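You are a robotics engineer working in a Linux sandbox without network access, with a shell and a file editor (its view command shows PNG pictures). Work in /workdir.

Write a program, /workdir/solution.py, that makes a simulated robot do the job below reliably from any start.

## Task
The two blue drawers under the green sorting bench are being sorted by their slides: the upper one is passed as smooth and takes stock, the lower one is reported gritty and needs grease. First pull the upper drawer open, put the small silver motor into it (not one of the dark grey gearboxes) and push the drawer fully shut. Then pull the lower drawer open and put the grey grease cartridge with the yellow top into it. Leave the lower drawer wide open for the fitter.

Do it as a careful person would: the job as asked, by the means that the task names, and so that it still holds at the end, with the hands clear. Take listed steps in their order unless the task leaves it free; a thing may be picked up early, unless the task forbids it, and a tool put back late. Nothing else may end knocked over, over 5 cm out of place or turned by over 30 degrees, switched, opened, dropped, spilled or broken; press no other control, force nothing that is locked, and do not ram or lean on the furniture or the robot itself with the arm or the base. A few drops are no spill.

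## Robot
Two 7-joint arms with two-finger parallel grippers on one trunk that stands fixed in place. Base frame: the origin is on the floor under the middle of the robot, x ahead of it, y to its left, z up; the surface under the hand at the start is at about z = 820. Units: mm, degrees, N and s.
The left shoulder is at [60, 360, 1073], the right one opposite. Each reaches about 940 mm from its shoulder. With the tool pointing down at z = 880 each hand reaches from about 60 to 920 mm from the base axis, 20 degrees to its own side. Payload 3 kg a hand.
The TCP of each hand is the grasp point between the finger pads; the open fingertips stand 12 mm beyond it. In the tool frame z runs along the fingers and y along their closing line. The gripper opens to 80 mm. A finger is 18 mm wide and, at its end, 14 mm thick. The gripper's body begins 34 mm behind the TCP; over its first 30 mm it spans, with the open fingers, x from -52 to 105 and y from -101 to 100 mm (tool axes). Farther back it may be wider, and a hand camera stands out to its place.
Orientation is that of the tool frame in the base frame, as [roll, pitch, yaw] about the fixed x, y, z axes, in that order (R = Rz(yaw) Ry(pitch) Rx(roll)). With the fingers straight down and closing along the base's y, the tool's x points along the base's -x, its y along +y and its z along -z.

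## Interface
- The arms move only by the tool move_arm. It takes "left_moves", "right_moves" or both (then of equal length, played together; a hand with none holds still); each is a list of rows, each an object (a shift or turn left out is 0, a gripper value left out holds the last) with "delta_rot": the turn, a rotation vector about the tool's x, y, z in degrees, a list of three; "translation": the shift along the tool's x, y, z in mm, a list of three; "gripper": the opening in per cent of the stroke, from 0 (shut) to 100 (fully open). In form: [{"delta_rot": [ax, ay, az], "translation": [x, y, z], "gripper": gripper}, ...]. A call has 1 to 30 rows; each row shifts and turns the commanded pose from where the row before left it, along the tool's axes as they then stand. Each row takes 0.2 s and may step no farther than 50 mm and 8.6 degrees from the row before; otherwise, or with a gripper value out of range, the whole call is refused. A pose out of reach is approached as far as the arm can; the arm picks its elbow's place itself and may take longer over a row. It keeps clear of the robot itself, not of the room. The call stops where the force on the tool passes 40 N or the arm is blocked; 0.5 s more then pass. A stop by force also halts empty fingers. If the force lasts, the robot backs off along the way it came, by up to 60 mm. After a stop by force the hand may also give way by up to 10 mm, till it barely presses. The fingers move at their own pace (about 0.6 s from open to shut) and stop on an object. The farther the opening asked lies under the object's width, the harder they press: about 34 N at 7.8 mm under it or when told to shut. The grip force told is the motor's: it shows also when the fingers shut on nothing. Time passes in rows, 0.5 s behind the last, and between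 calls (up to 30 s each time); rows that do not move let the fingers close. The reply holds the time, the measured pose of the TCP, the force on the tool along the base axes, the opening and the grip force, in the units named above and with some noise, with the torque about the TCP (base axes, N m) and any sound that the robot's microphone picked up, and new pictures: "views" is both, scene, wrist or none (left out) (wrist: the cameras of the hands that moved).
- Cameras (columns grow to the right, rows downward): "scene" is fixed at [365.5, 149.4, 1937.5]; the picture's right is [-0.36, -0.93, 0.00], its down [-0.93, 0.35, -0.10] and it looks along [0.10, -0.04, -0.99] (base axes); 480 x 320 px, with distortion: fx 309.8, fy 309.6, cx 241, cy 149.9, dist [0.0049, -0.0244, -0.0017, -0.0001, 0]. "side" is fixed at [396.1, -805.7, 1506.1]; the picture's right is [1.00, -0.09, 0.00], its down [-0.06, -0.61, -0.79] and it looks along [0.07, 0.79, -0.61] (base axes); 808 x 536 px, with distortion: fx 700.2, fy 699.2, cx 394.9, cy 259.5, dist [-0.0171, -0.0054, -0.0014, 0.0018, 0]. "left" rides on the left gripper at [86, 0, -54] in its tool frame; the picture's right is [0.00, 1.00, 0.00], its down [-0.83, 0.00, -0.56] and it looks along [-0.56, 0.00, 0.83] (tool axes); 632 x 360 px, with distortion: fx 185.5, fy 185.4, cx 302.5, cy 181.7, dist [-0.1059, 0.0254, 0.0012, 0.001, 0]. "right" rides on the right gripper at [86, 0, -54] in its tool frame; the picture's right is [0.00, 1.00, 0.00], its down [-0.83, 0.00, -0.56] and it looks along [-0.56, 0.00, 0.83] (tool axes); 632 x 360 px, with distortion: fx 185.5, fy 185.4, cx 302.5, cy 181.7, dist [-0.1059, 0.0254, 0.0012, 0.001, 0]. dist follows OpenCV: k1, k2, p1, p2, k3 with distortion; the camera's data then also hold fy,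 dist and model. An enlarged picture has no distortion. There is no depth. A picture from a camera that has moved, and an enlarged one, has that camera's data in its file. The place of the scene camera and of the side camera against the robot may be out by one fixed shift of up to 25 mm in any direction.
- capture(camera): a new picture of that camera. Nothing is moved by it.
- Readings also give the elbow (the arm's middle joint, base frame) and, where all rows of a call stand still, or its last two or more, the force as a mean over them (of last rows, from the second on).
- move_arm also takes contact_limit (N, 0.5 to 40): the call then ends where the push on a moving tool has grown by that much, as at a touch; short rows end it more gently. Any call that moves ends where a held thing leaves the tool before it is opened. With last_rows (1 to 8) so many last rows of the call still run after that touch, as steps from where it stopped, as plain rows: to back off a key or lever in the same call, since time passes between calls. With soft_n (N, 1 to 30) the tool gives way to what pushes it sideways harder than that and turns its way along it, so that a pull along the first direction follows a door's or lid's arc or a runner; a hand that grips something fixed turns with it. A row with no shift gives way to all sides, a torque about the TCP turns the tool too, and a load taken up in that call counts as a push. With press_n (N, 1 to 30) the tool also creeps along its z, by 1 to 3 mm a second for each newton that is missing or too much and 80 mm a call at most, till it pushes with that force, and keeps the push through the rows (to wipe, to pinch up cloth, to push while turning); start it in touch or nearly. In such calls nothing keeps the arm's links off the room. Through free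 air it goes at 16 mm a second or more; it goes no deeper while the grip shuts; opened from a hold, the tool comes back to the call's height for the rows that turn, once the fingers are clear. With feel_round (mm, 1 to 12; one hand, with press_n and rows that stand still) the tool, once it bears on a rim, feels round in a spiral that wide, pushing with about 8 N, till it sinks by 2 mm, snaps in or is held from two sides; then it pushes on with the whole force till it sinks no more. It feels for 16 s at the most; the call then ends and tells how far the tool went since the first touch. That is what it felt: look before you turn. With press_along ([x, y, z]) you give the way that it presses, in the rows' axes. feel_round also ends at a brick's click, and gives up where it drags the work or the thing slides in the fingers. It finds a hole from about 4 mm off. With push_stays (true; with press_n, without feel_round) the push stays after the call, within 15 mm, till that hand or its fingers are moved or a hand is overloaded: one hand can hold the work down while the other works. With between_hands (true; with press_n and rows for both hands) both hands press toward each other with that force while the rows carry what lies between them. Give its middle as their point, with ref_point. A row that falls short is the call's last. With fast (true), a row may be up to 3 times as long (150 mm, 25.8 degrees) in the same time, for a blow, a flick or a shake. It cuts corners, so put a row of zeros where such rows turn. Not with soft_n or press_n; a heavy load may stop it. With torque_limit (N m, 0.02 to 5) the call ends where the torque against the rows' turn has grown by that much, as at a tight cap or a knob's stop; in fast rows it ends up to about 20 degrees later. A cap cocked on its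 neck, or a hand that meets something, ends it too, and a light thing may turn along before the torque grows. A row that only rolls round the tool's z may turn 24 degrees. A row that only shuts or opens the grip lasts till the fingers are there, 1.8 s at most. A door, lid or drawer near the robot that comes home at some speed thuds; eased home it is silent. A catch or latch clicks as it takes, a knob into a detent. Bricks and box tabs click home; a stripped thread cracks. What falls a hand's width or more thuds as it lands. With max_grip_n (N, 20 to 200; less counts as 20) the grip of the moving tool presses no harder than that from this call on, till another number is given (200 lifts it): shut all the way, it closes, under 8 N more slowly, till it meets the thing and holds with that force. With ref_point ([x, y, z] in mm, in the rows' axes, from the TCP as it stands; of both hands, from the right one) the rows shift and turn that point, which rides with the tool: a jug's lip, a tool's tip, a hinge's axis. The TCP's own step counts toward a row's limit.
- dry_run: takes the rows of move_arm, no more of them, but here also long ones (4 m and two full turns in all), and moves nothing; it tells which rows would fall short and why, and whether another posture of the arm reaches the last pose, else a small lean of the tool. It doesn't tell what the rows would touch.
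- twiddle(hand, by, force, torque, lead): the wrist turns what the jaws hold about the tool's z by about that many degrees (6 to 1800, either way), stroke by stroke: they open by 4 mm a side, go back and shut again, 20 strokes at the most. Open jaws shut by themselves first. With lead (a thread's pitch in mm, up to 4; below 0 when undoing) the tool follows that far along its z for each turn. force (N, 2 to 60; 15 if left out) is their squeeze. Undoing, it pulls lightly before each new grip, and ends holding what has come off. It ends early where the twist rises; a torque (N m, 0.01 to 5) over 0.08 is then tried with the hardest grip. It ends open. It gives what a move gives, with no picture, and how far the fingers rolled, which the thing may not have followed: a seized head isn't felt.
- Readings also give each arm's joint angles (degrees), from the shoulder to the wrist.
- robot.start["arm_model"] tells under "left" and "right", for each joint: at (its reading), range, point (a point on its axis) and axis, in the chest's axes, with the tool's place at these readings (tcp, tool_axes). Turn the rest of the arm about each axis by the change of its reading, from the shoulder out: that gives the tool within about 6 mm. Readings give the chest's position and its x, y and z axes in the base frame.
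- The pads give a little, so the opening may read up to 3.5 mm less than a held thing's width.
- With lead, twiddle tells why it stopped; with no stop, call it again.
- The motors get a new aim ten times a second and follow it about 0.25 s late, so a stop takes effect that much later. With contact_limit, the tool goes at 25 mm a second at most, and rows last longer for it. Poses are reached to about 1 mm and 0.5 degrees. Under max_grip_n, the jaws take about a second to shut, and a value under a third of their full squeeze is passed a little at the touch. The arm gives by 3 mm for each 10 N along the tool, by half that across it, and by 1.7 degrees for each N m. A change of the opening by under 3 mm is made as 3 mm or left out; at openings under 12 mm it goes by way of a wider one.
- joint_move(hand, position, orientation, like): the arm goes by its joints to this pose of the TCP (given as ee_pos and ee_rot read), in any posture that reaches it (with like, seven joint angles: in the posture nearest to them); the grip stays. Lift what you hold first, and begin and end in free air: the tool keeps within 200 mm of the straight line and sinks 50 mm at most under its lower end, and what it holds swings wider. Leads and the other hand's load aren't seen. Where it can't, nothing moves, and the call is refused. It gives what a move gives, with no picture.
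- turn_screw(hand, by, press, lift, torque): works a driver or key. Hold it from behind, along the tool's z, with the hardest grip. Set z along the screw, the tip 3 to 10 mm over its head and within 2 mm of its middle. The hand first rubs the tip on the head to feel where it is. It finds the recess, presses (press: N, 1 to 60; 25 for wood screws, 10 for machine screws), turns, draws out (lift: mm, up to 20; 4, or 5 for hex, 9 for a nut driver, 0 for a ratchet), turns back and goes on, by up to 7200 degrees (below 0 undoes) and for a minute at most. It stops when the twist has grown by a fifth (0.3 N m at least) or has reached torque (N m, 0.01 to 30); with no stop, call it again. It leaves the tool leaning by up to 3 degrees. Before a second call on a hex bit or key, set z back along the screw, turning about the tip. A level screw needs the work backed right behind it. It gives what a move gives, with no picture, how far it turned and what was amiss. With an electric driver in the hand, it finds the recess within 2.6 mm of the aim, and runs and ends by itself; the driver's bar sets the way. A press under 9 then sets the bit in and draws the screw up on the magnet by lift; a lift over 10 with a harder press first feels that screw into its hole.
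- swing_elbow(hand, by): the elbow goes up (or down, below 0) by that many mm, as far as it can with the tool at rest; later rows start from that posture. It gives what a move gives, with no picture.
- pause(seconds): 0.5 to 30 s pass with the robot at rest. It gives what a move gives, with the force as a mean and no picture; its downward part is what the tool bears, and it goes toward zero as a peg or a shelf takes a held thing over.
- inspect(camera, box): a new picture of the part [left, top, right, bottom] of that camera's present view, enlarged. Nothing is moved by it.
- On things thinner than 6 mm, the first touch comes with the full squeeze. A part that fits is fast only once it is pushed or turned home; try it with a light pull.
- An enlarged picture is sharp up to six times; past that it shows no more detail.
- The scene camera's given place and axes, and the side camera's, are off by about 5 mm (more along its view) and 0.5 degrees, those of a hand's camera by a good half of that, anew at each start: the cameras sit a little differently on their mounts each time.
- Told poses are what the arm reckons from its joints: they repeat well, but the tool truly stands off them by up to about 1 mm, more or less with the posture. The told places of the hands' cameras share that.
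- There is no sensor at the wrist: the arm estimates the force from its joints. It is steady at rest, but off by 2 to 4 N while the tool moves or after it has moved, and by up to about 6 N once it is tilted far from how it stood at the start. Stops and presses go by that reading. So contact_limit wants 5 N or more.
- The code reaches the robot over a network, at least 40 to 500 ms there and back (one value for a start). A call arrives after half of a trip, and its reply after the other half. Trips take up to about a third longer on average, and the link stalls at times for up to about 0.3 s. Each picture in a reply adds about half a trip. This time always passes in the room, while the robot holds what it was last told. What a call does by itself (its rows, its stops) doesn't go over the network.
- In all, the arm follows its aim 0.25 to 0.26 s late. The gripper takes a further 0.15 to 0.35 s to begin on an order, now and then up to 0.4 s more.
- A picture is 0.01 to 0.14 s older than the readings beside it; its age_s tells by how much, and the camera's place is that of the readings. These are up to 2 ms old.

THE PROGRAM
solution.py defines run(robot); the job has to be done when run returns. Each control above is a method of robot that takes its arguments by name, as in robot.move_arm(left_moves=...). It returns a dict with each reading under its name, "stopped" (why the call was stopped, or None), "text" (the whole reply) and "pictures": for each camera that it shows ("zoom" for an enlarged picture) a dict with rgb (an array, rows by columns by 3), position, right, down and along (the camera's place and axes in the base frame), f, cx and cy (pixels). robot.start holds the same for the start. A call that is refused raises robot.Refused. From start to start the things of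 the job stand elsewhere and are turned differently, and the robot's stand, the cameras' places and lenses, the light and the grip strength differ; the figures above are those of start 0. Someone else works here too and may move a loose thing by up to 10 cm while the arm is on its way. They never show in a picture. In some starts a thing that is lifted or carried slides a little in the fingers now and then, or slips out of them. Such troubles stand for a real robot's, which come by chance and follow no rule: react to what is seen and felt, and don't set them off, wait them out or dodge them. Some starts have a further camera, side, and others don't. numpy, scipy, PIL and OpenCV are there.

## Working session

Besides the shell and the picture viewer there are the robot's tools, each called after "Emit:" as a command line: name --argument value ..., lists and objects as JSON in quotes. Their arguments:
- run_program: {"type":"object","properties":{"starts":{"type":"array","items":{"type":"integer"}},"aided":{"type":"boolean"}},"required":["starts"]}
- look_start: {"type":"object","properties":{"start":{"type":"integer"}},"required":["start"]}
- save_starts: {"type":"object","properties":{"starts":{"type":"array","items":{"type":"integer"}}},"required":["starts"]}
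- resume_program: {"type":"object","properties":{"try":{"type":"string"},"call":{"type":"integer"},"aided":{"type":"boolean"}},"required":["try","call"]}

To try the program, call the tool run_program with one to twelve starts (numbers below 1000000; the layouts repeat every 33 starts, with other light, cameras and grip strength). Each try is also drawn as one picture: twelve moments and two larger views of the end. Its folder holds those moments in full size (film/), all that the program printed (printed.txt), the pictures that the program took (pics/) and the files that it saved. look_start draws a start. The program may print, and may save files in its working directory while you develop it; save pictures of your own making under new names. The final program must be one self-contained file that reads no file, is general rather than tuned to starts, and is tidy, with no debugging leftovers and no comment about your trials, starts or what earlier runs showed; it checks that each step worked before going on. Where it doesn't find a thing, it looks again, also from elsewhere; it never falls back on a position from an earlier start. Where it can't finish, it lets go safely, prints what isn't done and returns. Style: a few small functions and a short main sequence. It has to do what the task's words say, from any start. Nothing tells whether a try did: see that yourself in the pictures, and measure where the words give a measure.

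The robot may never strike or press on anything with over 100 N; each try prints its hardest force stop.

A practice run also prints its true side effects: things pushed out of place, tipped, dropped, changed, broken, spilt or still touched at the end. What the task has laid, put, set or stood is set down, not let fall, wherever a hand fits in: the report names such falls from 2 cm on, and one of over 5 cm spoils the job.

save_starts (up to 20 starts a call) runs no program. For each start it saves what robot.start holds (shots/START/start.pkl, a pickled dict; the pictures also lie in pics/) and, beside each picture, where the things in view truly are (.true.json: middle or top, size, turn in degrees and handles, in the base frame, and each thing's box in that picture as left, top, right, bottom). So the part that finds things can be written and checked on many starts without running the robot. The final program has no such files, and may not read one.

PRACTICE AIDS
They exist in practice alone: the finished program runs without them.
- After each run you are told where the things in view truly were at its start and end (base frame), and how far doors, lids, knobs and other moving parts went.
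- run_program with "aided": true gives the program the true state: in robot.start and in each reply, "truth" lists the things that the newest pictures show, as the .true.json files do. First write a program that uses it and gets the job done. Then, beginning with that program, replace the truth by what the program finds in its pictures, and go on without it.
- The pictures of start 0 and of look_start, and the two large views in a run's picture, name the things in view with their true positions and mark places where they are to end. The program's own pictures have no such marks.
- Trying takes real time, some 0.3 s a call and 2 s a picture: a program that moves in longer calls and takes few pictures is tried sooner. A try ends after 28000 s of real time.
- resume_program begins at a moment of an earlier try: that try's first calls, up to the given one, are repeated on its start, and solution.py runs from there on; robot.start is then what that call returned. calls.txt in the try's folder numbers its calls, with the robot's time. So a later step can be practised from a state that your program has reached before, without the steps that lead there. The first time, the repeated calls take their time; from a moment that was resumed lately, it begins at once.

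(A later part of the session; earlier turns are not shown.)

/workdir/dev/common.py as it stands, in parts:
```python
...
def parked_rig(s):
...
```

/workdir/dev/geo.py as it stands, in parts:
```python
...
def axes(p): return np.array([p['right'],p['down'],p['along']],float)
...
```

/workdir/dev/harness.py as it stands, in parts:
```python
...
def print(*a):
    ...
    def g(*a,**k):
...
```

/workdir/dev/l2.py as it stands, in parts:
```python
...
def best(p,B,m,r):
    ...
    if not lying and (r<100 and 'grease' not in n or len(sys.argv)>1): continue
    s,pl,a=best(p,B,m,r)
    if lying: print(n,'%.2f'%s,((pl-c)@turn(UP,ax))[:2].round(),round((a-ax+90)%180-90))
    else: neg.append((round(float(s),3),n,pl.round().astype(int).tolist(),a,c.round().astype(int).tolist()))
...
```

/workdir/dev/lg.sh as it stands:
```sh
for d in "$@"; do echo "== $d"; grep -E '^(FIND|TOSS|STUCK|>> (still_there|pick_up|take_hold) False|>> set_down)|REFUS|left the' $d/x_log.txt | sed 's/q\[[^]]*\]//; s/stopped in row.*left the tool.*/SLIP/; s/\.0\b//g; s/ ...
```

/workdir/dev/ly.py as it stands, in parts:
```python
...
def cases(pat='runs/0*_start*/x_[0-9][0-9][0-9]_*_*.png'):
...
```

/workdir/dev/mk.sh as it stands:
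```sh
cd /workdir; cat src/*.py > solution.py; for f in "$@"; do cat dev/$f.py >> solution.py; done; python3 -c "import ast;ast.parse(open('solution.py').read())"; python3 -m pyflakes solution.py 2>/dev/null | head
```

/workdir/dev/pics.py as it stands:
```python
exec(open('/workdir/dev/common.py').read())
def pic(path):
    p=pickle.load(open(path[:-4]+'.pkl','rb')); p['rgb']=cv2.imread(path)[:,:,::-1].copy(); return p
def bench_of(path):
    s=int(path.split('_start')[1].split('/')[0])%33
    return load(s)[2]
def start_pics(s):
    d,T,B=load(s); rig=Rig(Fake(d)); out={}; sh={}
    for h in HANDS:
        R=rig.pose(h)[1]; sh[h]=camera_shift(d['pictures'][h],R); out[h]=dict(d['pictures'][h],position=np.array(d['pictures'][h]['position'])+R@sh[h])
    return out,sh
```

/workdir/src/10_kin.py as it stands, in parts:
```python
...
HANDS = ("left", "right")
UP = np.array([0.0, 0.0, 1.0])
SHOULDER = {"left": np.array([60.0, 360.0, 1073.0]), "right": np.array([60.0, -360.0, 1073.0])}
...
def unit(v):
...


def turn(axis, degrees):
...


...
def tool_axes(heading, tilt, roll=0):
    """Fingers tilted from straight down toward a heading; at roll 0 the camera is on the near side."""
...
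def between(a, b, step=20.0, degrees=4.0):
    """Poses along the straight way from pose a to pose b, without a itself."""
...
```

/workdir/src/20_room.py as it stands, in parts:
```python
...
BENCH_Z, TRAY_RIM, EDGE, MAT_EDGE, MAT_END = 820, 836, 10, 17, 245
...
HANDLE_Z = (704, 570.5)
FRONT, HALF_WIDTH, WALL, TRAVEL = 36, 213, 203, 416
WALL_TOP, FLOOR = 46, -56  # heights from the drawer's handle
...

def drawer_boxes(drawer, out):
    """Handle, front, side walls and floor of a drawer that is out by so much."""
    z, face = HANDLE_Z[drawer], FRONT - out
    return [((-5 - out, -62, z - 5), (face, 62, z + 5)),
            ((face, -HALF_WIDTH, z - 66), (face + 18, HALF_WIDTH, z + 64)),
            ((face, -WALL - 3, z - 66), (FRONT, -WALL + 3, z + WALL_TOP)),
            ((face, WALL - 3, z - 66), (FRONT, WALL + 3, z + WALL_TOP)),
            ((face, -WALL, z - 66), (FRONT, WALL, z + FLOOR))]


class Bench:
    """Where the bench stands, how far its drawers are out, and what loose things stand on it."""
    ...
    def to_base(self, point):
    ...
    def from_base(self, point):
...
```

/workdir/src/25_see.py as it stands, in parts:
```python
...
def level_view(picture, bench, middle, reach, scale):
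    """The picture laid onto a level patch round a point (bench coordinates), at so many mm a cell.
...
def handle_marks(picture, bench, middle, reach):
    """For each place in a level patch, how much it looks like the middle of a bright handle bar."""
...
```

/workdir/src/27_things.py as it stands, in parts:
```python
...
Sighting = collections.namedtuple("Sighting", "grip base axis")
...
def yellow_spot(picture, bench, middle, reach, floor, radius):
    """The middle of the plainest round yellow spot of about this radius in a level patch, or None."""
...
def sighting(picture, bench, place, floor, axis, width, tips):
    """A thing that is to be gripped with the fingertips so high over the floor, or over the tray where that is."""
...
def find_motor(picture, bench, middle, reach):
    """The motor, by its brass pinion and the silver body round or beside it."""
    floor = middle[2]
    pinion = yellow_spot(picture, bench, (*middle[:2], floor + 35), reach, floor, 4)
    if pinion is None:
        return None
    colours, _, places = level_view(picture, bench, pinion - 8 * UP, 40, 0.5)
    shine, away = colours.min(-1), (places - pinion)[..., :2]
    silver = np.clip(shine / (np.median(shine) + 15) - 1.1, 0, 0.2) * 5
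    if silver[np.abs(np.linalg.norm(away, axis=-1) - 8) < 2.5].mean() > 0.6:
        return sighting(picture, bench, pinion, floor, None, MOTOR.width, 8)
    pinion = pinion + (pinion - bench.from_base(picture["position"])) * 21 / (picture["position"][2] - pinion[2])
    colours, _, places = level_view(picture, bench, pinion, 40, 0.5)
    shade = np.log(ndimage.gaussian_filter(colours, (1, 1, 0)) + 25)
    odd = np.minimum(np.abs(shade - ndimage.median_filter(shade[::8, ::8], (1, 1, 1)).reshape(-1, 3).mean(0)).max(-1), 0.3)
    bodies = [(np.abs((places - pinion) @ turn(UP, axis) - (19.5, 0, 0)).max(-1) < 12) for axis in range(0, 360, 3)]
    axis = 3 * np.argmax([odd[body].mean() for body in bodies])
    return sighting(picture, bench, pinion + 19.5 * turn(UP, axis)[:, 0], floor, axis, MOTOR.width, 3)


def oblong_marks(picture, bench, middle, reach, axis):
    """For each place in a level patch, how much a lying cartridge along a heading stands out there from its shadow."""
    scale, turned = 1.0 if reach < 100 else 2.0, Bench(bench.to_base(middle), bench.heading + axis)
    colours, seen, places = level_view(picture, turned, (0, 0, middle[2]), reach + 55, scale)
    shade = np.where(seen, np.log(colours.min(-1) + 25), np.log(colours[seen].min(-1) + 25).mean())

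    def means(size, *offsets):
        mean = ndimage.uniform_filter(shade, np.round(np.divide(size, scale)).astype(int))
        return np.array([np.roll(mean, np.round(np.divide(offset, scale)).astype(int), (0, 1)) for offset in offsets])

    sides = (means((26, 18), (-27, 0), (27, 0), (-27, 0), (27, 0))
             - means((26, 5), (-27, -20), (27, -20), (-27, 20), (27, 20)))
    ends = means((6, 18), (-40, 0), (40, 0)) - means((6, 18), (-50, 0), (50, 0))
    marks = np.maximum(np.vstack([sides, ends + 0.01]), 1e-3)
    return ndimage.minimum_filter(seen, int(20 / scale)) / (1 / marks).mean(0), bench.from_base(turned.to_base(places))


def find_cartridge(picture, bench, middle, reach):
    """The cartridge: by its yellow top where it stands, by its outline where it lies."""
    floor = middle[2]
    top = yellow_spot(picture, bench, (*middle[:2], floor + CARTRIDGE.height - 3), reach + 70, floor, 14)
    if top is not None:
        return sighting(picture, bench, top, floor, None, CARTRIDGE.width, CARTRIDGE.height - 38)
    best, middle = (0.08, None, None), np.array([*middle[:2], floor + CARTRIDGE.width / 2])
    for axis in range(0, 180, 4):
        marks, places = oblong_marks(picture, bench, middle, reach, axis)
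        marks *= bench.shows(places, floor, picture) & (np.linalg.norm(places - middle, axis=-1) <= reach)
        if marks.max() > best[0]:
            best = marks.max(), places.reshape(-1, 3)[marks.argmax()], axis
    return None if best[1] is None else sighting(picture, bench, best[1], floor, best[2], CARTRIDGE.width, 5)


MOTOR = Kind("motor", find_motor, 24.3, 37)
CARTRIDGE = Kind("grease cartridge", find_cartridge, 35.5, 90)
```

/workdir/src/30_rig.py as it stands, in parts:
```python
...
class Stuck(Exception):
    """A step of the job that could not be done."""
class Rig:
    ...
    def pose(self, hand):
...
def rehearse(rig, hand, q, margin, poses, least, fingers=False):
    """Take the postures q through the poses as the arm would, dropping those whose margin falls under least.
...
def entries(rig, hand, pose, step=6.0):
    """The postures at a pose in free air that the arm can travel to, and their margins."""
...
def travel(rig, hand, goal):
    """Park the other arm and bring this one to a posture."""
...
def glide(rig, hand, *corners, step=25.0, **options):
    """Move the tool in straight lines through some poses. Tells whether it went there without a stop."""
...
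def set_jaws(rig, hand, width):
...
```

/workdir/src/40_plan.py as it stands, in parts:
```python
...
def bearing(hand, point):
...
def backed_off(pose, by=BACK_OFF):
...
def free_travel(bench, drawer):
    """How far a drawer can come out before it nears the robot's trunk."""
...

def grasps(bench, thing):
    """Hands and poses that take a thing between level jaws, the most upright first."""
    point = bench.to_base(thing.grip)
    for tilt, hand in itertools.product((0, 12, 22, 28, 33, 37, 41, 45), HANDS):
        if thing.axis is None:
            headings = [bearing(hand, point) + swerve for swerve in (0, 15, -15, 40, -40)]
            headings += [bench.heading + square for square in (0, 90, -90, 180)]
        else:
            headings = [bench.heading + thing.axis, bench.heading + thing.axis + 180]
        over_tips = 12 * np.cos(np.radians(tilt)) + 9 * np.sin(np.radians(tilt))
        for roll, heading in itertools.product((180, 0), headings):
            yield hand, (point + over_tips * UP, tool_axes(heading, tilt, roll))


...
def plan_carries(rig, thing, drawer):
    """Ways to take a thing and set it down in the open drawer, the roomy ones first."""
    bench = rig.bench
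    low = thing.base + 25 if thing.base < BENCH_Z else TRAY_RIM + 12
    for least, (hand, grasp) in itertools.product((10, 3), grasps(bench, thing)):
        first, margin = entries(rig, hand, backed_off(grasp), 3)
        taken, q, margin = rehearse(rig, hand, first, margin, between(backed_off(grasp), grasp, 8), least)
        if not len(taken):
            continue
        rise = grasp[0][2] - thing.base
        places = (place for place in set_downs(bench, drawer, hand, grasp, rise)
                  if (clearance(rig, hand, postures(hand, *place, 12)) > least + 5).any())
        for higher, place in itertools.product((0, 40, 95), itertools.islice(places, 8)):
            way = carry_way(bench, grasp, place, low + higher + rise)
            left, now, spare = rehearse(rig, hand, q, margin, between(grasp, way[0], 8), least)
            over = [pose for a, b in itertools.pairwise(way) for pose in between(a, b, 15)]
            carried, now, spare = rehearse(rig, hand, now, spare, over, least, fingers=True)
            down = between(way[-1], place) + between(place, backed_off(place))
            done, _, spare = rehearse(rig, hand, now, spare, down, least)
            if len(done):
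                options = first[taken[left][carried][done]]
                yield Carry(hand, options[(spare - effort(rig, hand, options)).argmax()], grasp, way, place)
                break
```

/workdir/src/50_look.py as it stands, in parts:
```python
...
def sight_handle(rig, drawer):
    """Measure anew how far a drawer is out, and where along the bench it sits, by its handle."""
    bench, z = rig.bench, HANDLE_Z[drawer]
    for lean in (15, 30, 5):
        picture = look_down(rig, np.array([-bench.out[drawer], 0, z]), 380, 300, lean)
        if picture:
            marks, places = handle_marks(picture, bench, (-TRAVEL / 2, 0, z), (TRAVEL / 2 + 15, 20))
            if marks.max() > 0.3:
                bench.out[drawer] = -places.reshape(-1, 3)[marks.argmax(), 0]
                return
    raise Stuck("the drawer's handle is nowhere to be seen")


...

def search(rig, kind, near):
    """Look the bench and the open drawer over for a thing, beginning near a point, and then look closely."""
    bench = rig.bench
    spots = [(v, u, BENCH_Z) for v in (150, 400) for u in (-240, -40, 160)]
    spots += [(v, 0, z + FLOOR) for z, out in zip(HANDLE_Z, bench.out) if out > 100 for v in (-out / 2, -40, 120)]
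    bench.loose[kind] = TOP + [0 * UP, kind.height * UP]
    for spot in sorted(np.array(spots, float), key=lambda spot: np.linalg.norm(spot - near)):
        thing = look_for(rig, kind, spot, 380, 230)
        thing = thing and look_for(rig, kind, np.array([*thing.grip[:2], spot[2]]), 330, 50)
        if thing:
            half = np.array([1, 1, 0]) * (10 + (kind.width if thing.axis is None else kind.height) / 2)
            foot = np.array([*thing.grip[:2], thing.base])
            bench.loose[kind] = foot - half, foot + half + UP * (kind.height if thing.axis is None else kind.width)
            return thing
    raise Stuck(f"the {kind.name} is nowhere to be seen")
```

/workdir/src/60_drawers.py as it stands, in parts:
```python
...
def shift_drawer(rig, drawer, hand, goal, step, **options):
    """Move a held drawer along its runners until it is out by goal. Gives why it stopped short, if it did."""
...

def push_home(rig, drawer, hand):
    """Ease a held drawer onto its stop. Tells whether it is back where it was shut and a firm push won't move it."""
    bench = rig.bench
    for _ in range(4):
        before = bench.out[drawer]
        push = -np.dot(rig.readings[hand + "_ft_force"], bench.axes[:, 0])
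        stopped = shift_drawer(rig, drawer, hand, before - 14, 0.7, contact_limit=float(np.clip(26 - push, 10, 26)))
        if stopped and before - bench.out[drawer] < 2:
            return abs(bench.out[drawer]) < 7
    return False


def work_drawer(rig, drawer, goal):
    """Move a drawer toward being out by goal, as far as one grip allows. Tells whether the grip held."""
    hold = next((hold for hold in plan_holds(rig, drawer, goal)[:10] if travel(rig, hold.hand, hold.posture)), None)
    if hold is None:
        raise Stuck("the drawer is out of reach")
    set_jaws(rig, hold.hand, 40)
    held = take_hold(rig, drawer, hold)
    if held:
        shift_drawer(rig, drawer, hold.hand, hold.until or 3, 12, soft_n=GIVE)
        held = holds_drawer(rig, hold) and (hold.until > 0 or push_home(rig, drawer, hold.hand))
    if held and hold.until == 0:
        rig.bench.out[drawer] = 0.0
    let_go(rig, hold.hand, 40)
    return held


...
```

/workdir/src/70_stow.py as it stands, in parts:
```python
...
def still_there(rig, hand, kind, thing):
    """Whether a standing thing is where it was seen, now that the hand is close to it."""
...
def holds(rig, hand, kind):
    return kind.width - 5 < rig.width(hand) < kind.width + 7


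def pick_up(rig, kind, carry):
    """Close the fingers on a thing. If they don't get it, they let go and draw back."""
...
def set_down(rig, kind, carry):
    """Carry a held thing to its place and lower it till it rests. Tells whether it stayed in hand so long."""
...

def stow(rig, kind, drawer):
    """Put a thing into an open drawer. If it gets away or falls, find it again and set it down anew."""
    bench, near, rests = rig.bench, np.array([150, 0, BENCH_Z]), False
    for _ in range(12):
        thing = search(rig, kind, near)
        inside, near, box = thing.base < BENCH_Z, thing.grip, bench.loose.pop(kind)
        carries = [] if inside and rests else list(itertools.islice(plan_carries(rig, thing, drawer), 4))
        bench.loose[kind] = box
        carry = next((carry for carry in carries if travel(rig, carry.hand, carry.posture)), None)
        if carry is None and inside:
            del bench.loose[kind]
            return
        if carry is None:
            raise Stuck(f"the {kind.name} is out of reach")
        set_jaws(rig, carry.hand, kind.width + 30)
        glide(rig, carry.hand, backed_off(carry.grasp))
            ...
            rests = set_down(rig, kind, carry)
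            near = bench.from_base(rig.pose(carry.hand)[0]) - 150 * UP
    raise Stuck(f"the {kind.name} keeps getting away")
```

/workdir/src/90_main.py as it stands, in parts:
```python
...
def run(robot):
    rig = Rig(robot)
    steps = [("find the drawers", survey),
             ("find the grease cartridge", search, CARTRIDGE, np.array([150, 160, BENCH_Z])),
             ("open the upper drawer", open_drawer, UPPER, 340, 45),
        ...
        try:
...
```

```bash
cd /workdir && python3 - <<'EOF'
s=open('src/27_things.py').read()
a=s.index('def oblong_marks('); b=s.index('def find_cartridge')
s=s[:a]+'''def oblong_marks(picture, bench, middle, reach, axis):
    """For each place in a level patch, how much a lying cartridge along a heading stands out there from its shadow."""
    scale, turned = 1.0 if reach < 100 else 2.0, Bench(bench.to_base(middle), bench.heading + axis)
    colours, seen, places = level_view(picture, turned, (0, 0, middle[2]), reach + 55, scale)
    shade = np.where(seen, np.log(colours.min(-1) + 25), np.log(colours[seen].min(-1) + 25).mean())
    shade = ndimage.gaussian_filter(shade, 1.5 / scale)

    def patches(gather, size, *offsets):
        values = gather(shade, np.round(np.divide(size, scale)).astype(int))
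        return np.array([np.roll(values, np.round(np.divide(by, scale)).astype(int), (0, 1)) for by in offsets])

    darkest, mean = ndimage.minimum_filter, ndimage.uniform_filter
    halves = patches(darkest, (24, 12), (-26, 0), (26, 0))
    sides = halves[[0, 0, 1, 1]] - patches(mean, (24, 4), (-26, -20), (-26, 20), (26, -20), (26, 20))
    ends = patches(mean, (6, 18), (-40, 0), (40, 0)) - patches(mean, (6, 18), (-50, 0), (50, 0))
    waist = patches(mean, (26, 18), (0, 0)) - patches(mean, (26, 4), (0, -20), (0, 20)).min(0)
    even = 1 - np.clip(2 * np.abs(halves[0] - halves[1]) - 0.4, 0, 1)
    marks = even / (1 / np.maximum(np.vstack([sides, ends + 0.01, waist]), 1e-3)).mean(0)
    return marks * darkest(seen, int(20 / scale)), bench.from_base(turned.to_base(places))


'''+s[b:]
open('src/27_things.py','w').write(s)
s=open('dev/l2.py').read()
s=s.replace("    s,pl,a=best(p,B,m,r)\n","    if not lying and 'grease' in n and yellow_spot(p,B,(*m[:2],m[2]+87),r+70,m[2],14) is not None: continue\n    s,pl,a=best(p,B,m,r)\n").replace('[:22]','[:12]')
open('dev/l2.py','w').write(s)
EOF
time python3 dev/l2.py
```

```text
008:22 015_grease_230 0.20 [2. 2.] 2
008:22 016_grease_50 0.20 [4. 2.] 2
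008:22 017_grease_230 0.16 [1. 1.] 3
008:22 018_grease_50 0.26 [1. 0.] -1
008:22 019_grease_230 0.25 [-0.  0.] 0
008:22 020_grease_50 0.25 [-1. -1.] 0
008:22 021_grease_230 0.28 [-1.  0.] 0
008:22 022_grease_50 0.23 [-2.  1.] 0
008:22 023_grease_230 0.20 [-1.  0.] 2
008:22 024_grease_50 0.26 [-1. -1.] 2
006_start18/x_over1_grease grease 0.67 [ 1. -1.] 1
006_start18/x_over1_grease_gre grease 0.77 [ 0. -2.] 1
006_start22/x_over1_grease grease 0.25 [134. -22.] 43
006_start22/x_over1_grease_gre grease 0.19 [3. 2.] 3
49
0.407 010:40 004_motor_230 [239, -215, 838] 172 [267, -215, 841]
0.333 008:22 003_motor_230 [205, -218, 838] 172 [231, -216, 841]
0.305 009:55 004_motor_230 [207, -217, 838] 172 [232, -216, 841]
0.243 010:39 004_motor_230 [272, -57, 838] 76 [274, -31, 841]
0.236 010:41 004_motor_230 [197, -169, 838] 0 [186, -44, 841]
0.234 010:37 004_motor_230 [274, -177, 838] 164 [293, -179, 841]
0.229 010:35 004_motor_230 [185, -212, 838] 176 [119, -218, 841]
0.22 010:40 010_grease_230 [237, -209, 838] 0 [265, 210, 865]
0.214 010:43 004_motor_230 [144, -132, 838] 16 [117, -138, 841]
0.213 010:36 004_motor_230 [199, -139, 838] 0 [275, -101, 841]
0.196 010:42 004_motor_230 [153, -127, 838] 4 [127, -124, 841]
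0.183 010:33 005_motor_230 [65, 311, 838] 176 [270, -286, 841]
real	1m0.232s
user	0m59.465s
sys	0m1.044s
```

```bash
cd /workdir && python3 - <<'EOF'
s=open('src/27_things.py').read()
a=s.index('    shade = np.where(seen'); b=s.index('    def patches')
s=s[:a]+'''    grey = np.where(seen, colours.min(-1), np.median(colours[seen].min(-1)))
    if middle[2] > BENCH_Z:  # the mat and the black tray count alike
        grey = np.maximum(grey, 0.7 * np.percentile(colours[seen][:, 1], 75))
    shade = ndimage.gaussian_filter(np.log(grey + 25), 1.5 / scale)

'''+s[b:]
open('src/27_things.py','w').write(s)
EOF
python3 dev/l2.py | tail -17
```

```text
006_start18/x_over1_grease grease 0.36 [ 1. -3.] 1
006_start18/x_over1_grease_gre grease 0.36 [ 1. -2.] 1
006_start22/x_over1_grease grease 0.25 [134. -22.] 43
006_start22/x_over1_grease_gre grease 0.19 [3. 2.] 3
49
0.082 010:33 007_motor_230 [12, -62, 838] 76 [270, -286, 841]
0.054 010:34 012_grease_230 [24, -399, 838] 92 [284, 178, 865]
0.043 010:33 006_motor_230 [-46, 74, 666] 56 [270, -286, 841]
0.035 010:33 005_motor_230 [223, 317, 838] 0 [270, -286, 841]
0.032 010:34 006_motor_230 [-129, 105, 666] 148 [-154, -161, 659]
0.029 010:40 006_motor_230 [-152, -70, 666] 132 [-143, 0, 665]
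0.028 010:41 006_motor_230 [-133, -47, 666] 0 [-65, -14, 665]
0.027 010:38 006_motor_230 [-183, -58, 666] 92 [-143, -58, 665]
0.027 009:55 006_motor_230 [-152, -68, 666] 144 [-142, 2, 665]
0.025 010:41 008_motor_230 [-205, 71, 666] 40 [-142, -1, 665]
0.024 010:33 009_motor_230 [-129, -46, 666] 16 [-146, -2, 665]
0.023 010:39 006_motor_230 [-87, 78, 666] 112 [-142, 2, 665]
```

```bash
cd /workdir && python3 - <<'EOF'
s=open('src/27_things.py').read()
s=s.replace('(0.08, None, None)','(0.1, None, None)')
a=s.index('    colours, _, places = level_view(picture, bench, pinion, 40, 0.5)'); b=s.index('def oblong_marks')
s=s[:a]+'''    colours, _, places = level_view(picture, bench, pinion, 40, 0.5)
    slope = sum(k * ndimage.gaussian_filter(colours.min(-1), 1.5, order=o) for k, o in ((1, (1, 0)), (1j, (0, 1))))

    def squareness(axis):
        """How strong the edges are that run along or across a heading, where the body would then lie."""
        body = np.abs((places - pinion) @ turn(UP, axis) - (19, 0, 0)).max(-1) < 15
        return (np.abs(slope[body]) * (0.5 + np.cos(4 * (np.angle(slope[body]) - np.radians(axis))))).mean()

    axis = max(range(0, 360, 3), key=squareness)
    return sighting(picture, bench, pinion + 19 * turn(UP, axis)[:, 0], floor, axis, MOTOR.width, 3)


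'''+s[b:]
open('src/27_things.py','w').write(s)
EOF
cat > dev/l3.py <<'EOF'
exec(open('/workdir/dev/ly.py').read())
E=[]
for n,p,B,m,r,c,tilt,ax in cases('runs/0*_start*/x_[0-9][0-9][0-9]_motor_*.png'):
    t=find_motor(p,B,m,r); inreach=np.abs(c-m)[:2].max()<r-20 and abs(c[2]-m[2])<50
    if t is None:
        if inreach: print(n,'MISSED',c.round(),m.round(),tilt)
    elif tilt>15 or t.axis is not None: print(n,tilt,((t.grip-c)@turn(UP,ax))[:2].round(),t.axis is not None and round((t.axis-ax+90)%180-90))
    else: E.append((np.linalg.norm((t.grip-c)[:2]).round(1),n))
print(len(E),sorted(E)[-4:])
EOF
python3 dev/l3.py
```

```text
008:22 007_motor_230 106 [-2. -2.] 2
008:22 008_motor_50 106 [-3. -1.] -1
008:22 009_motor_230 90 [ 4. -5.] -1
008:22 010_motor_50 90 [ 4. -2.] -1
010:34 006_motor_230 90 [-1.  0.] 3
010:34 007_motor_50 90 [-1. -0.] 0
56 [(np.float64(3.7), '010:35 004_motor_230'), (np.float64(4.3), '010:34 005_motor_50'), (np.float64(5.4), '010:34 004_motor_230'), (np.float64(5.7), '010:33 007_motor_230')]
```

```bash
cd /workdir && python3 - <<'EOF'
def sub(f,a,b):
    s=open(f).read(); assert s.count(a)==1,(f,a,s.count(a)); open(f,'w').write(s.replace(a,b))
s=open('src/60_drawers.py').read()
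a=s.index('def push_home('); b=s.index('def work_drawer(')
s=s[:a]+'''def push_home(rig, drawer, hand):
    """Ease a held drawer onto its stop. Tells whether it is back where it was shut, with the hand pressing on it."""
    bench = rig.bench
    for push in (20, 20, 26, 32):
        load = -np.dot(rig.readings[hand + "_ft_force"], bench.axes[:, 0])
        stopped = shift_drawer(rig, drawer, hand, bench.out[drawer] - 12, 0.6, contact_limit=np.clip(push - load, 6, 35))
        if bench.out[drawer] < (1.5 if stopped else -1.5):  # a weak grip slides on past the stop
            return True
    return bool(stopped) and bench.out[drawer] < 7


'''+s[b:]
s=s.replace('contact_limit=np.clip(push - load, 6, 35))','contact_limit=limit)').replace('''        load = -np.dot(rig.readings[hand + "_ft_force"], bench.axes[:, 0])
''','''        limit = float(np.clip(push + np.dot(rig.readings[hand + "_ft_force"], bench.axes[:, 0]), 6, 35))
''')
open('src/60_drawers.py','w').write(s)
sub('src/50_look.py','marks.max() > 0.3:','marks.max() > 0.22:')
sub('src/50_look.py','''def search(rig, kind, near):
    """Look the bench and the open drawer over for a thing, beginning near a point, and then look closely."""
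    bench = rig.bench
''','''def search(rig, kind):
    """Look the bench and the open drawer over for a thing, beginning where it was last, and then look closely."""
    bench = rig.bench
    near = np.mean(bench.loose[kind], 0) if kind in bench.loose else (150, 0, BENCH_Z)
''')
sub('src/50_look.py','np.linalg.norm(spot - near))','np.linalg.norm((spot - near) * (1, 1, 2)))')
sub('src/50_look.py','''            half = np.array([1, 1, 0]) * (10 + (kind.width if thing.axis is None else kind.height) / 2)
            foot = np.array([*thing.grip[:2], thing.base])
            bench.loose[kind] = foot - half, foot + half + UP * (kind.height if thing.axis is None else kind.width)
''','''            span, height = (kind.width, kind.height) if thing.axis is None else (kind.height, kind.width)
            bench.loose[kind] = box_on(thing.grip, thing.base, span + 20, height)
''')
sub('src/20_room.py','''def drawer_boxes(''','''def box_on(place, floor, span, height):
    return np.array([(*(place[:2] - span / 2), floor), (*(place[:2] + span / 2), floor + height)])


def drawer_boxes(''')
sub('src/70_stow.py','''    bench, near, rests = rig.bench, np.array([150, 0, BENCH_Z]), False
''','''    bench, rests = rig.bench, False
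''')
sub('src/70_stow.py','search(rig, kind, near)','search(rig, kind)')
sub('src/70_stow.py','inside, near, box = thing.base < BENCH_Z, thing.grip, bench.loose.pop(kind)','inside, box = thing.base < BENCH_Z, bench.loose.pop(kind)')
sub('src/70_stow.py','''            near = bench.from_base(rig.pose(carry.hand)[0]) - 150 * UP
''','''            over = bench.from_base(rig.pose(carry.hand)[0])
            bench.loose[kind] = box_on(over, BENCH_Z if over[0] > EDGE else HANDLE_Z[drawer] + FLOOR, 0, 0)
''')
sub('src/90_main.py',', search, CARTRIDGE, np.array([150, 160, BENCH_Z])),',', search, CARTRIDGE),')
EOF
cat > dev/h2.py <<'EOF'
exec(open('/workdir/dev/pics.py').read())
o=[]
for f in sorted(glob.glob('runs/010*/x_*_handle*.png')):
    p=pic(f); B=Bench(*p['bench'][:2]); B.out=p['bench'][2]; d=int(f[-5]); m,pl=handle_marks(p,B,(-TRAVEL/2,0,HANDLE_Z[d]),(TRAVEL/2+15,20))
    far=np.abs(pl[...,0]+B.out[d])>15; o.append((round(float(m[far].max()),2),round(float(m.max()),2),f[14:-4],int(pl[far][m[far].argmax()][0])))
print(sorted(o)[-6:])
EOF
python3 dev/h2.py
cat > dev/mc.py <<'EOF'
exec(open('/workdir/dev/common.py').read())
mode=sys.argv[1]; rnd=np.random.default_rng(int(sys.argv[2])); bad=0; n=0; tm=0
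for s in range(33):
    rig,T,B=parked_rig(s)
    m0=B.from_base(np.array(T['motor']['centre'])); c0=B.from_base(np.array(T['grease']['centre']))
    for kind,p0,dr in ((MOTOR,m0,0),(CARTRIDGE,c0,1)):
        p=p0.copy(); axis=None
        if mode=='moved': p+=turn(UP,rnd.random()*360)[:,0]*rnd.uniform(50,100); p[0]=max(p[0],30)
        if mode=='lying': p+=(np.array([60,np.clip(p[1],-100,100),p[2]])-p)*rnd.random()+rnd.normal(0,25,3); p[0]=max(p[0],30); axis=int(rnd.integers(360))
        B.out=[min(335,free_travel(B,0)),0] if dr==0 else [0,403]
        B.loose={CARTRIDGE:box_on(c0,820,55.5,90)} if dr==0 else {}
        th=Sighting(np.array([p[0],p[1],837.5]),822,axis) if dr==0 else Sighting(np.array([p[0],p[1],872 if axis is None else 825]),820,axis)
        t=time.time(); C=next(plan_carries(rig,th,dr),None); t=time.time()-t; tm=max(tm,t if C else 0); n+=1
        if C is None:
            bad+=1; P=B.to_base(th.grip); print(s,kind.name[:5],p[:2].round(),axis,'reach',round(min(np.linalg.norm(P-SHOULDER[h]) for h in HANDS)),'cart',c0[:2].round(),f'{t:.0f}s',flush=True)
print(mode,bad,'of',n,'longest',round(tm))
EOF
export OMP_NUM_THREADS=1 OPENBLAS_NUM_THREADS=1; (python3 dev/mc.py moved 1 > dev/o1.txt &  python3 dev/mc.py lying 1 > dev/o2.txt; wait); python3 dev/mc.py same 1; cat dev/o1.txt dev/o2.txt
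```

```text
[(0.42, 0.84, '35/x_008_handle0', -26), (0.42, 0.84, '40/x_008_handle0', -27), (0.43, 0.91, '38/x_008_handle0', -27), (0.45, 0.88, '34/x_008_handle0', -24), (0.46, 0.86, '36/x_008_handle0', -26), (0.47, 0.86, '44/x_008_handle0', -23)]
same 0 of 66 longest 8
6 motor [357. -52.] None reach 959 cart [286. 163.] 1s
11 motor [ 309. -190.] None reach 990 cart [273. 218.] 0s
14 motor [ 295. -304.] None reach 1032 cart [220. 129.] 0s
16 motor [ 299. -127.] None reach 973 cart [219. 174.] 1s
18 motor [ 287. -264.] None reach 986 cart [379.  88.] 0s
moved 5 of 66 longest 4
22 motor [ 220. -187.] 201 reach 897 cart [40. 86.] 0s
31 motor [ 150. -251.] 222 reach 898 cart [ 59. 108.] 0s
lying 2 of 66 longest 1
```

```bash
cd /workdir && cat > dev/r1.py <<'EOF'
exec(open('/workdir/dev/common.py').read())
rig,T,B=parked_rig(14); B.out=[335,0]
h='left'; d=unit((B.to_base([238,-231,0])-SHOULDER[h])*[1,1,0])
for tilt in (0,22,33,41,45,49,53,57,61):
  line=f'{tilt}'
  for roll in (180,0):
    far=0
    for r in range(760,1020,5):
        P=SHOULDER[h]*[1,1,0]+r*d+837.5*UP; g=(P+(12*np.cos(np.radians(tilt))+9*np.sin(np.radians(tilt)))*UP,tool_axes(bearing(h,P),tilt,roll))
        q,m=entries(rig,h,backed_off(g),3)
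        l,q,m=rehearse(rig,h,q,m,between(backed_off(g),g,8)+between(g,(g[0]+26*UP,g[1]),8),3)
        if len(l): far=np.linalg.norm(P-SHOULDER[h]).round(),m.max().round()
    line+=f' roll{roll} {far}'
  print(line.replace('np.float64',''))
print(sorted(round(min(np.linalg.norm(np.array(load(s)[1]['motor']['centre'])-SHOULDER[h]) for h in HANDS)) for s in range(33))[-8:])
EOF
python3 dev/r1.py
```

```text
0 roll180 ((839.0), (25.0)) roll0 ((839.0), (25.0))
22 roll180 ((906.0), (22.0)) roll0 ((906.0), (16.0))
33 roll180 ((930.0), (10.0)) roll0 0
41 roll180 ((940.0), (15.0)) roll0 0
45 roll180 ((945.0), (9.0)) roll0 0
49 roll180 ((945.0), (6.0)) roll0 0
53 roll180 0 roll0 0
57 roll180 0 roll0 0
61 roll180 0 roll0 0
[901, 906, 911, 916, 918, 926, 937, 941]
```

```bash
cd /workdir && python3 - <<'EOF'
def sub(f,a,b):
    s=open(f).read(); assert s.count(a)==1,(f,a,s.count(a)); open(f,'w').write(s.replace(a,b))
sub('src/40_plan.py','''def grasps(bench, thing):
    """Hands and poses that take a thing between level jaws, the most upright first."""
    point = bench.to_base(thing.grip)
    for tilt, hand in itertools.product((0, 12, 22, 28, 33, 37, 41, 45), HANDS):
        if thing.axis is None:
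''','''def grasps(bench, thing, short):
    """Hands and poses that take a thing between level jaws, so far short of its middle; the most upright first."""
    for tilt, hand in itertools.product((0, 12, 22, 28, 33, 37, 41, 45), HANDS):
        point = bench.to_base(thing.grip)
        point -= short * turn(UP, bearing(hand, point))[:, 0]
        if thing.axis is None:
''')
sub('src/40_plan.py','''            headings = [bench.heading + thing.axis, bench.heading + thing.axis + 180]
''','''            skews = (0, 20, -20) if short else (0,)
            headings = [bench.heading + thing.axis + end + skew for skew in skews for end in (0, 180)]
''')
sub('src/40_plan.py','''    for least, (hand, grasp) in itertools.product((10, 3), grasps(bench, thing)):
''','''    for least, hand, grasp in ((least, *option) for least, short in ((10, 0), (3, 0), (3, 3), (3, 7))
                               for option in grasps(bench, thing, short)):
''')
sub('src/70_stow.py','kind.width + 7','kind.width + 16')
s=open('src/70_stow.py').read()
a=s.index('def stow(')
s=s[:a]+'''def reach_for(rig, kind, thing, drawer):
    """Bring an open hand before a thing. Gives the way it will carry it, or None if there is none."""
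    box = rig.bench.loose.pop(kind)
    carries = plan_carries(rig, thing, drawer)
    if kind is MOTOR and thing.axis is not None:  # it is short enough to be taken any way round
        carries = itertools.chain(carries, plan_carries(rig, thing._replace(axis=None), drawer))
    carries = list(itertools.islice(carries, 4))
    rig.bench.loose[kind] = box
    carry = next((carry for carry in carries if travel(rig, carry.hand, carry.posture)), None)
    if carry:
        set_jaws(rig, carry.hand, kind.width + 32)
        glide(rig, carry.hand, backed_off(carry.grasp))
    return carry


def stow(rig, kind, drawer):
    """Put a thing into an open drawer. If it gets away or falls, find it again and set it down anew."""
    bench, rests = rig.bench, False
    for _ in range(12):
        thing = search(rig, kind)
        inside = thing.base < BENCH_Z
        carry = None if inside and rests else reach_for(rig, kind, thing, drawer)
        if carry is None and inside:
            del bench.loose[kind]
            return
        if carry is None:
            raise Stuck(f"the {kind.name} is out of reach")
        if still_there(rig, carry.hand, kind, thing) and pick_up(rig, kind, carry):
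            rests = set_down(rig, kind, carry)
            over = bench.from_base(rig.pose(carry.hand)[0])
            bench.loose[kind] = box_on(over, BENCH_Z if over[0] > EDGE else HANDLE_Z[drawer] + FLOOR, 0, 0)
    raise Stuck(f"the {kind.name} keeps getting away")
'''
open('src/70_stow.py','w').write(s)
EOF
export OMP_NUM_THREADS=1 OPENBLAS_NUM_THREADS=1; (python3 dev/mc.py moved 1 > dev/o1.txt &  python3 dev/mc.py lying 1 > dev/o2.txt; wait); cat dev/o1.txt dev/o2.txt; sh dev/mk.sh harness
```

```text
6 motor [357. -52.] None reach 959 cart [286. 163.] 4s
11 motor [ 309. -190.] None reach 990 cart [273. 218.] 1s
14 motor [ 295. -304.] None reach 1032 cart [220. 129.] 1s
16 motor [ 299. -127.] None reach 973 cart [219. 174.] 2s
18 motor [ 287. -264.] None reach 986 cart [379.  88.] 1s
moved 5 of 66 longest 4
lying 0 of 66 longest 1
```

Emit:
run_program --starts '[22,18,14,9,2,42]' --aided true

```text
start 22: the program ran to its end; ended at 264 s after 140 calls; force stops 0; side effects: none; picture: runs/011_start22/film.png
truly, at the start (base frame, mm): sorting bench upper drawer middle [786.0, 334.0, 680.0], slid to 0.0 (shut 0.0, open 416.0); pinion motor middle [938.0, 179.0, 841.0], turned 148.0 degrees; sorting bench second drawer middle [786.0, 334.0, 547.0], slid to 0.0 (shut 0.0, open 416.0); grease cartridge middle [590.0, 259.0, 865.0], turned 157.0 degrees; parts tray middle [822.0, 186.0, 828.0], turned -45.0 degrees
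truly, at the end (base frame, mm): sorting bench upper drawer middle [786.0, 334.0, 680.0], slid to 0.0 (shut 0.0, open 416.0); pinion motor middle [840.0, 226.0, 665.0], turned 129.0 degrees; sorting bench second drawer middle [501.0, 48.0, 547.0], slid to 403.5 (shut 0.0, open 416.0); grease cartridge middle [496.0, 45.0, 559.0], turned 132.0 degrees; sorting bench second drawer floor top [556.0, 103.0, 514.0], turned -45.0 degrees
truly, parts that move: sorting bench upper drawer slides from 0 (shut) to 416 (open) mm: 0 at the start, 0 to 336.1 on the way, 0 at the end; sorting bench second drawer slides from 0 (shut) to 416 (open) mm: 0 at the start, 0 to 403.5 on the way, 403.5 at the end

start 18: the program ran to its end; ended at 340 s after 164 calls; force stops 0; side effects: none; picture: runs/011_start18/film.png
truly, at the start (base frame, mm): sorting bench upper drawer middle [786.0, 404.0, 680.0], slid to 0.0 (shut 0.0, open 416.0); pinion motor middle [941.0, 247.0, 841.0], turned -149.0 degrees; sorting bench second drawer middle [786.0, 404.0, 547.0], slid to 0.0 (shut 0.0, open 416.0); grease cartridge middle [828.0, 570.0, 865.0], turned -118.0 degrees; brass pulley middle [473.0, 672.0, 831.0], turned 58.0 degrees; brass pulley middle [445.0, 697.0, 831.0], turned -39.0 degrees; parts bin middle [460.0, 714.0, 855.0], turned -45.0 degrees; brass pulley middle [504.0, 702.0, 831.0], turned -90.0 degrees; brass pulley middle [414.0, 727.0, 831.0], turned -66.0 degrees
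truly, at the end (base frame, mm): sorting bench upper drawer middle [786.0, 404.0, 680.0], slid to -0.0 (shut 0.0, open 416.0); pinion motor middle [753.0, 375.0, 665.0], turned -168.0 degrees; sorting bench upper drawer floor top [842.0, 459.0, 647.0], turned -45.0 degrees; sorting bench second drawer middle [500.0, 118.0, 547.0], slid to 405.3 (shut 0.0, open 416.0); grease cartridge middle [513.0, 114.0, 559.0], turned -158.0 degrees; sorting bench second drawer floor top [555.0, 173.0, 514.0], turned -45.0 degrees
truly, parts that move: sorting bench upper drawer slides from 0 (shut) to 416 (open) mm: 0 at the start, 0 to 333.6 on the way, -0 at the end; sorting bench second drawer slides from 0 (shut) to 416 (open) mm: 0 at the start, 0 to 405.3 on the way, 405.3 at the end

start 14: the program ran to its end; ended at 328 s after 148 calls; force stops 0; side effects: none; picture: runs/011_start14/film.png
truly, at the start (base frame, mm): sorting bench upper drawer middle [786.0, 334.0, 680.0], slid to 0.0 (shut 0.0, open 416.0); pinion motor middle [953.0, 175.0, 841.0], turned -55.0 degrees; sorting bench second drawer middle [786.0, 334.0, 547.0], slid to 0.0 (shut 0.0, open 416.0); grease cartridge middle [686.0, 417.0, 865.0], turned -176.0 degrees; brass pulley middle [473.0, 601.0, 831.0], turned 58.0 degrees; brass pulley middle [412.0, 599.0, 831.0], turned 52.0 degrees; brass pulley middle [445.0, 626.0, 831.0], turned -39.0 degrees; parts bin middle [460.0, 643.0, 855.0], turned -45.0 degrees; brass pulley middle [504.0, 632.0, 831.0], turned -90.0 degrees; brass pulley middle [384.0, 624.0, 831.0], turned -112.0 degrees; brass pulley middle [476.0, 660.0, 831.0], turned -172.0 degrees; brass pulley middle [414.0, 656.0, 831.0], turned -66.0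 degrees; brass pulley middle [535.0, 661.0, 831.0], turned 97.0 degrees
truly, at the end (base frame, mm): sorting bench upper drawer middle [786.0, 334.0, 680.0], slid to 0.0 (shut 0.0, open 416.0); pinion motor middle [754.0, 304.0, 659.0], turned -85.0 degrees; sorting bench second drawer middle [513.0, 61.0, 547.0], slid to 386.1 (shut 0.0, open 416.0); grease cartridge middle [506.0, 50.0, 559.0], turned 145.0 degrees; sorting bench second drawer floor top [568.0, 116.0, 514.0], turned -45.0 degrees
truly, parts that move: sorting bench upper drawer slides from 0 (shut) to 416 (open) mm: 0 at the start, 0 to 336.2 on the way, 0 at the end; sorting bench second drawer slides from 0 (shut) to 416 (open) mm: 0 at the start, 0 to 386.1 on the way, 386.1 at the end

start 9: the program ran to its end; ended at 234 s after 140 calls; force stops 0; side effects: none; picture: runs/011_start9/film.png
truly, at the start (base frame, mm): sorting bench upper drawer middle [892.0, 369.0, 680.0], slid to 0.0 (shut 0.0, open 416.0); pinion motor middle [907.0, 207.0, 841.0], turned 51.0 degrees; sorting bench second drawer middle [892.0, 369.0, 547.0], slid to 0.0 (shut 0.0, open 416.0); grease cartridge middle [833.0, 380.0, 865.0], turned 134.0 degrees; brass pulley middle [545.0, 604.0, 831.0], turned 138.0 degrees; brass pulley middle [519.0, 634.0, 831.0], turned 52.0 degrees; brass pulley middle [491.0, 660.0, 831.0], turned -112.0 degrees; brass pulley middle [579.0, 636.0, 831.0], turned 58.0 degrees; brass pulley middle [551.0, 661.0, 831.0], turned -39.0 degrees; parts bin middle [566.0, 679.0, 855.0], turned -45.0 degrees
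truly, at the end (base frame, mm): sorting bench upper drawer middle [892.0, 369.0, 680.0], slid to -0.0 (shut 0.0, open 416.0); pinion motor middle [863.0, 339.0, 665.0], turned 19.0 degrees; sorting bench second drawer middle [605.0, 82.0, 547.0], slid to 406.1 (shut 0.0, open 416.0); grease cartridge middle [598.0, 80.0, 559.0], turned 105.0 degrees; sorting bench second drawer floor top [660.0, 137.0, 514.0], turned -45.0 degrees
truly, parts that move: sorting bench upper drawer slides from 0 (shut) to 416 (open) mm: 0 at the start, 0 to 333 on the way, -0 at the end; sorting bench second drawer slides from 0 (shut) to 416 (open) mm: 0 at the start, 0 to 406.1 on the way, 406.1 at the end

start 2: the program ran to its end; ended at 502 s after 228 calls; force stops 0; side effects: none; picture: runs/011_start2/film.png
truly, at the start (base frame, mm): sorting bench upper drawer middle [842.0, 30.0, 680.0], slid to 0.0 (shut 0.0, open 416.0); pinion motor middle [730.0, -191.0, 841.0], turned 166.0 degrees; sorting bench second drawer middle [842.0, 30.0, 547.0], slid to 0.0 (shut 0.0, open 416.0); grease cartridge middle [885.0, 113.0, 865.0], turned 33.0 degrees; brass pulley middle [765.0, 482.0, 831.0], turned 7.0 degrees; parts tray middle [802.0, -100.0, 828.0], turned -90.0 degrees; brass pulley middle [807.0, 478.0, 831.0], turned -84.0 degrees; parts bin middle [830.0, 480.0, 855.0], turned -90.0 degrees; brass pulley middle [763.0, 520.0, 831.0], turned -157.0 degrees; brass pulley middle [806.0, 521.0, 831.0], turned -111.0 degrees; brass pulley middle [854.0, 480.0, 831.0], turned 143.0 degrees; brass pulley middle [851.0, 520.0, 831.0], turned 89.0 degrees; brass pulley middle [897.0, 479.0, 831.0], turned 108.0 degrees
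truly, at the end (base frame, mm): sorting bench upper drawer middle [842.0, 30.0, 680.0], slid to 0.0 (shut 0.0, open 416.0); pinion motor middle [801.0, 27.0, 665.0], turned -158.0 degrees; sorting bench second drawer middle [437.0, 30.0, 547.0], slid to 404.7 (shut 0.0, open 416.0); grease cartridge middle [434.0, 29.0, 532.0], turned 49.0 degrees; sorting bench second drawer floor top [515.0, 30.0, 514.0], turned -90.0 degrees
truly, parts that move: sorting bench upper drawer slides from 0 (shut) to 416 (open) mm: 0 at the start, 0 to 335.2 on the way, 0 at the end; sorting bench second drawer slides from 0 (shut) to 416 (open) mm: 0 at the start, 0 to 404.7 on the way, 404.7 at the end
  REFUSED joint_move right it found no way there; nothing moved

start 42: the program ran to its end; ended at 263 s after 120 calls; force stops 0; side effects: none; picture: runs/011_start42/film.png
truly, at the start (base frame, mm): sorting bench upper drawer middle [892.0, 369.0, 680.0], slid to 0.0 (shut 0.0, open 416.0); pinion motor middle [907.0, 207.0, 841.0], turned 51.0 degrees; sorting bench second drawer middle [892.0, 369.0, 547.0], slid to 0.0 (shut 0.0, open 416.0); grease cartridge middle [833.0, 380.0, 865.0], turned 134.0 degrees
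truly, at the end (base frame, mm): sorting bench upper drawer middle [892.0, 369.0, 680.0], slid to -0.0 (shut 0.0, open 416.0); pinion motor middle [866.0, 338.0, 665.0], turned 17.0 degrees; sorting bench second drawer middle [605.0, 81.0, 547.0], slid to 406.6 (shut 0.0, open 416.0); grease cartridge middle [607.0, 80.0, 559.0], turned 102.0 degrees; sorting bench second drawer floor top [660.0, 137.0, 514.0], turned -45.0 degrees
truly, parts that move: sorting bench upper drawer slides from 0 (shut) to 416 (open) mm: 0 at the start, 0 to 334.4 on the way, -0 at the end; sorting bench second drawer slides from 0 (shut) to 416 (open) mm: 0 at the start, 0 to 406.6 on the way, 406.6 at the end
```

```bash
cd /workdir; grep -H -E 'left the tool|thud|REFUSED|still_there False|pick_up False|take_hold False' runs/011_start*/x_log.txt | sed 's/q\[[^]]*\]//; s/runs.011_start//; s/.x_log.txt//; s/stopped in row.*left the tool.*/SLIP/' | cut -c1-110; sh dev/lg.sh runs/011_start2 | tail -16; sh dev/lg.sh runs/011_start14 | sed -n 5,14p
```

```text
14:   111.5 move_ l b[-101.0, 0.6, 698.6] F[-1, -2, 3] w0.0 g20.0  SLIP
2:  REFUSED joint_move right it found no way there; nothing moved
2:   430.6 move_ l b[-176.6, -1.9, 661.7] F[0, 1, 3] w11.3 g0.0  heard: thud SLIP
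9:    55.9 move_ l b[27.0, -76.0, 878.0] F[0, 3, -2] w4.7 g0.1  SLIP
FIND 003_grease_50 [277,85,820] -> ([274.5,84.4,872],820,None) true ([274,85.4,865],0,33,20.4) 0.0s
  REFUSED joint_move right it found no way there; nothing moved
FIND 004_motor_230 [150,-40,820] -> ([123.6,-219,837.5],822,None) true ([119,-218.6,841],0,166,147.4) 0.1s
FIND 005_motor_50 [124,-219,820] -> ([120.9,-217.6,837.5],822,None) true ([119,-218.6,841],0,166,160.9) 0.0s
>> set_down True
FIND 006_motor_230 [-168,0,648] -> ([-143.5,1,656],648,None) true ([-145,-0.6,665],0,-158,215.6) 0.1s
FIND 007_motor_50 [-144,1,648] -> ([-142.4,0.6,656],648,None) true ([-145,-0.6,665],0,-158,219.5) 0.0s
FIND 008_grease_230 [150,160,820] -> ([273.7,84.7,872],822,None) true ([274,85.4,865],0,33,391.2) 0.2s
FIND 009_grease_50 [274,85,820] -> ([275.3,85.2,872],820,None) true ([274,85.4,865],0,33,402.9) 0.0s
   430.6 move_ l b[-176.6,-1.9,661.7] F[0,1,3] w11.3 g0  heard: thud SLIP
>> set_down False
FIND 010_grease_230 [-202,0,514] -> ([-234.9,49.7,519.5],514.5,140) true ([-232,48.4,532],90,49,448.9) 1.1s
FIND 011_grease_50 [-235,50,514] -> ([-233.5,49.8,519.5],514.5,140) true ([-232,48.4,532],90,49,453.2) 0.6s
>> set_down True
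FIND 012_grease_230 [-202,0,514] -> ([-178.2,3.2,519.5],514.5,136) true ([-177,1.4,532],90,49,491.1) 1.0s
FIND 013_grease_50 [-178,3,514] -> ([-177.4,2.6,519.5],514.5,140) true ([-177,1.4,532],90,49,495.6) 0.6s
FIND 004_motor_50 [239,-226,820] -> ([238.2,-226.5,837.5],822,None) true ([238.6,-227.2,841],0,-100,75.8) 0.0s
   111.5 move_ l b[-101,0.6,698.6] F[-1,-2,3] w0 g20  SLIP
>> set_down False
FIND 005_motor_230 [-40,0,648] -> ([-136,-0.4,651],648,321) true ([-139.3,2.5,659],90,-127,120.4) 0.2s
FIND 006_motor_50 [-136,-0,648] -> ([-136.4,-0.9,651],648,321) true ([-139.3,2.5,659],90,-127,124) 0.2s
>> set_down True
FIND 007_motor_230 [-168,0,648] -> ([-144.4,0.1,651],648,321) true ([-148.5,3.1,659],90,-130,157.7) 0.2s
FIND 008_motor_50 [-144,0,648] -> ([-143.7,0.7,651],648,321) true ([-148.5,3.1,659],90,-130,160.9) 0.2s
FIND 009_grease_230 [150,160,820] -> ([219.6,131.8,872],822,None) true ([219.4,132.6,865],0,-221,247.5) 0.2s
FIND 010_grease_50 [220,132,820] -> ([220.1,131.6,872],820,None) true ([219.4,132.6,865],0,-221,251.1) 0.0s
```

```bash
cd /workdir && for s in 22 18 14 9 2 42; do echo "== $s"; sed 's/q\[[^]]*\]//' runs/011_start$s/x_log.txt | grep -E -B1 '>> shift_drawer' | grep -E 'b\[-?[0-9]\.[0-9], ' | grep ' 70[0-9]\.' | cut -c1-105; done
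```

```text
== 22
   141.7 move_ r b[-6.2, 1.5, 703.5] F[-8, 6, 2] w10.8 g43.8 
   146.5 move_ r b[0.0, 1.7, 703.4] F[-1, 5, 1] w10.8 g44.2  stopped in row 21 (right hand): the force on
== 18
   177.8 move_ r b[-6.6, 2.6, 703.5] F[-15, 7, 6] w10.8 g27.0 
   182.3 move_ r b[0.4, 2.4, 703.3] F[-4, 4, 2] w10.8 g27.0  stopped in row 18 (right hand): the force on
== 14
   195.6 move_ r b[-6.9, 0.2, 703.5] F[-8, -1, -1] w10.8 g26.6 
   200.9 move_ r b[-0.4, 0.3, 703.4] F[0, 0, 0] w10.8 g25.7  stopped in row 22 (right hand): the force on
== 9
   114.0 move_ l b[-9.3, 1.5, 703.6] F[-14, 8, 0] w10.9 g25.9 
   119.6 move_ l b[-0.4, 1.4, 703.6] F[-5, 5, 0] w10.9 g25.8  stopped in row 25 (left hand): the force on
== 2
   291.5 move_ l b[-7.5, -0.1, 703.4] F[-9, 7, 0] w10.9 g31.0 
   296.8 move_ l b[-0.5, -0.1, 703.3] F[-2, 4, -3] w10.9 g31.0  stopped in row 22 (left hand): the force 
== 42
   116.5 move_ l b[-7.6, -0.0, 703.8] F[-11, 4, 7] w10.9 g26.7 
   123.5 move_ l b[0.4, 0.2, 703.9] F[-2, 1, 4] w10.9 g27.0  stopped in row 30 (left hand): the force on 
```

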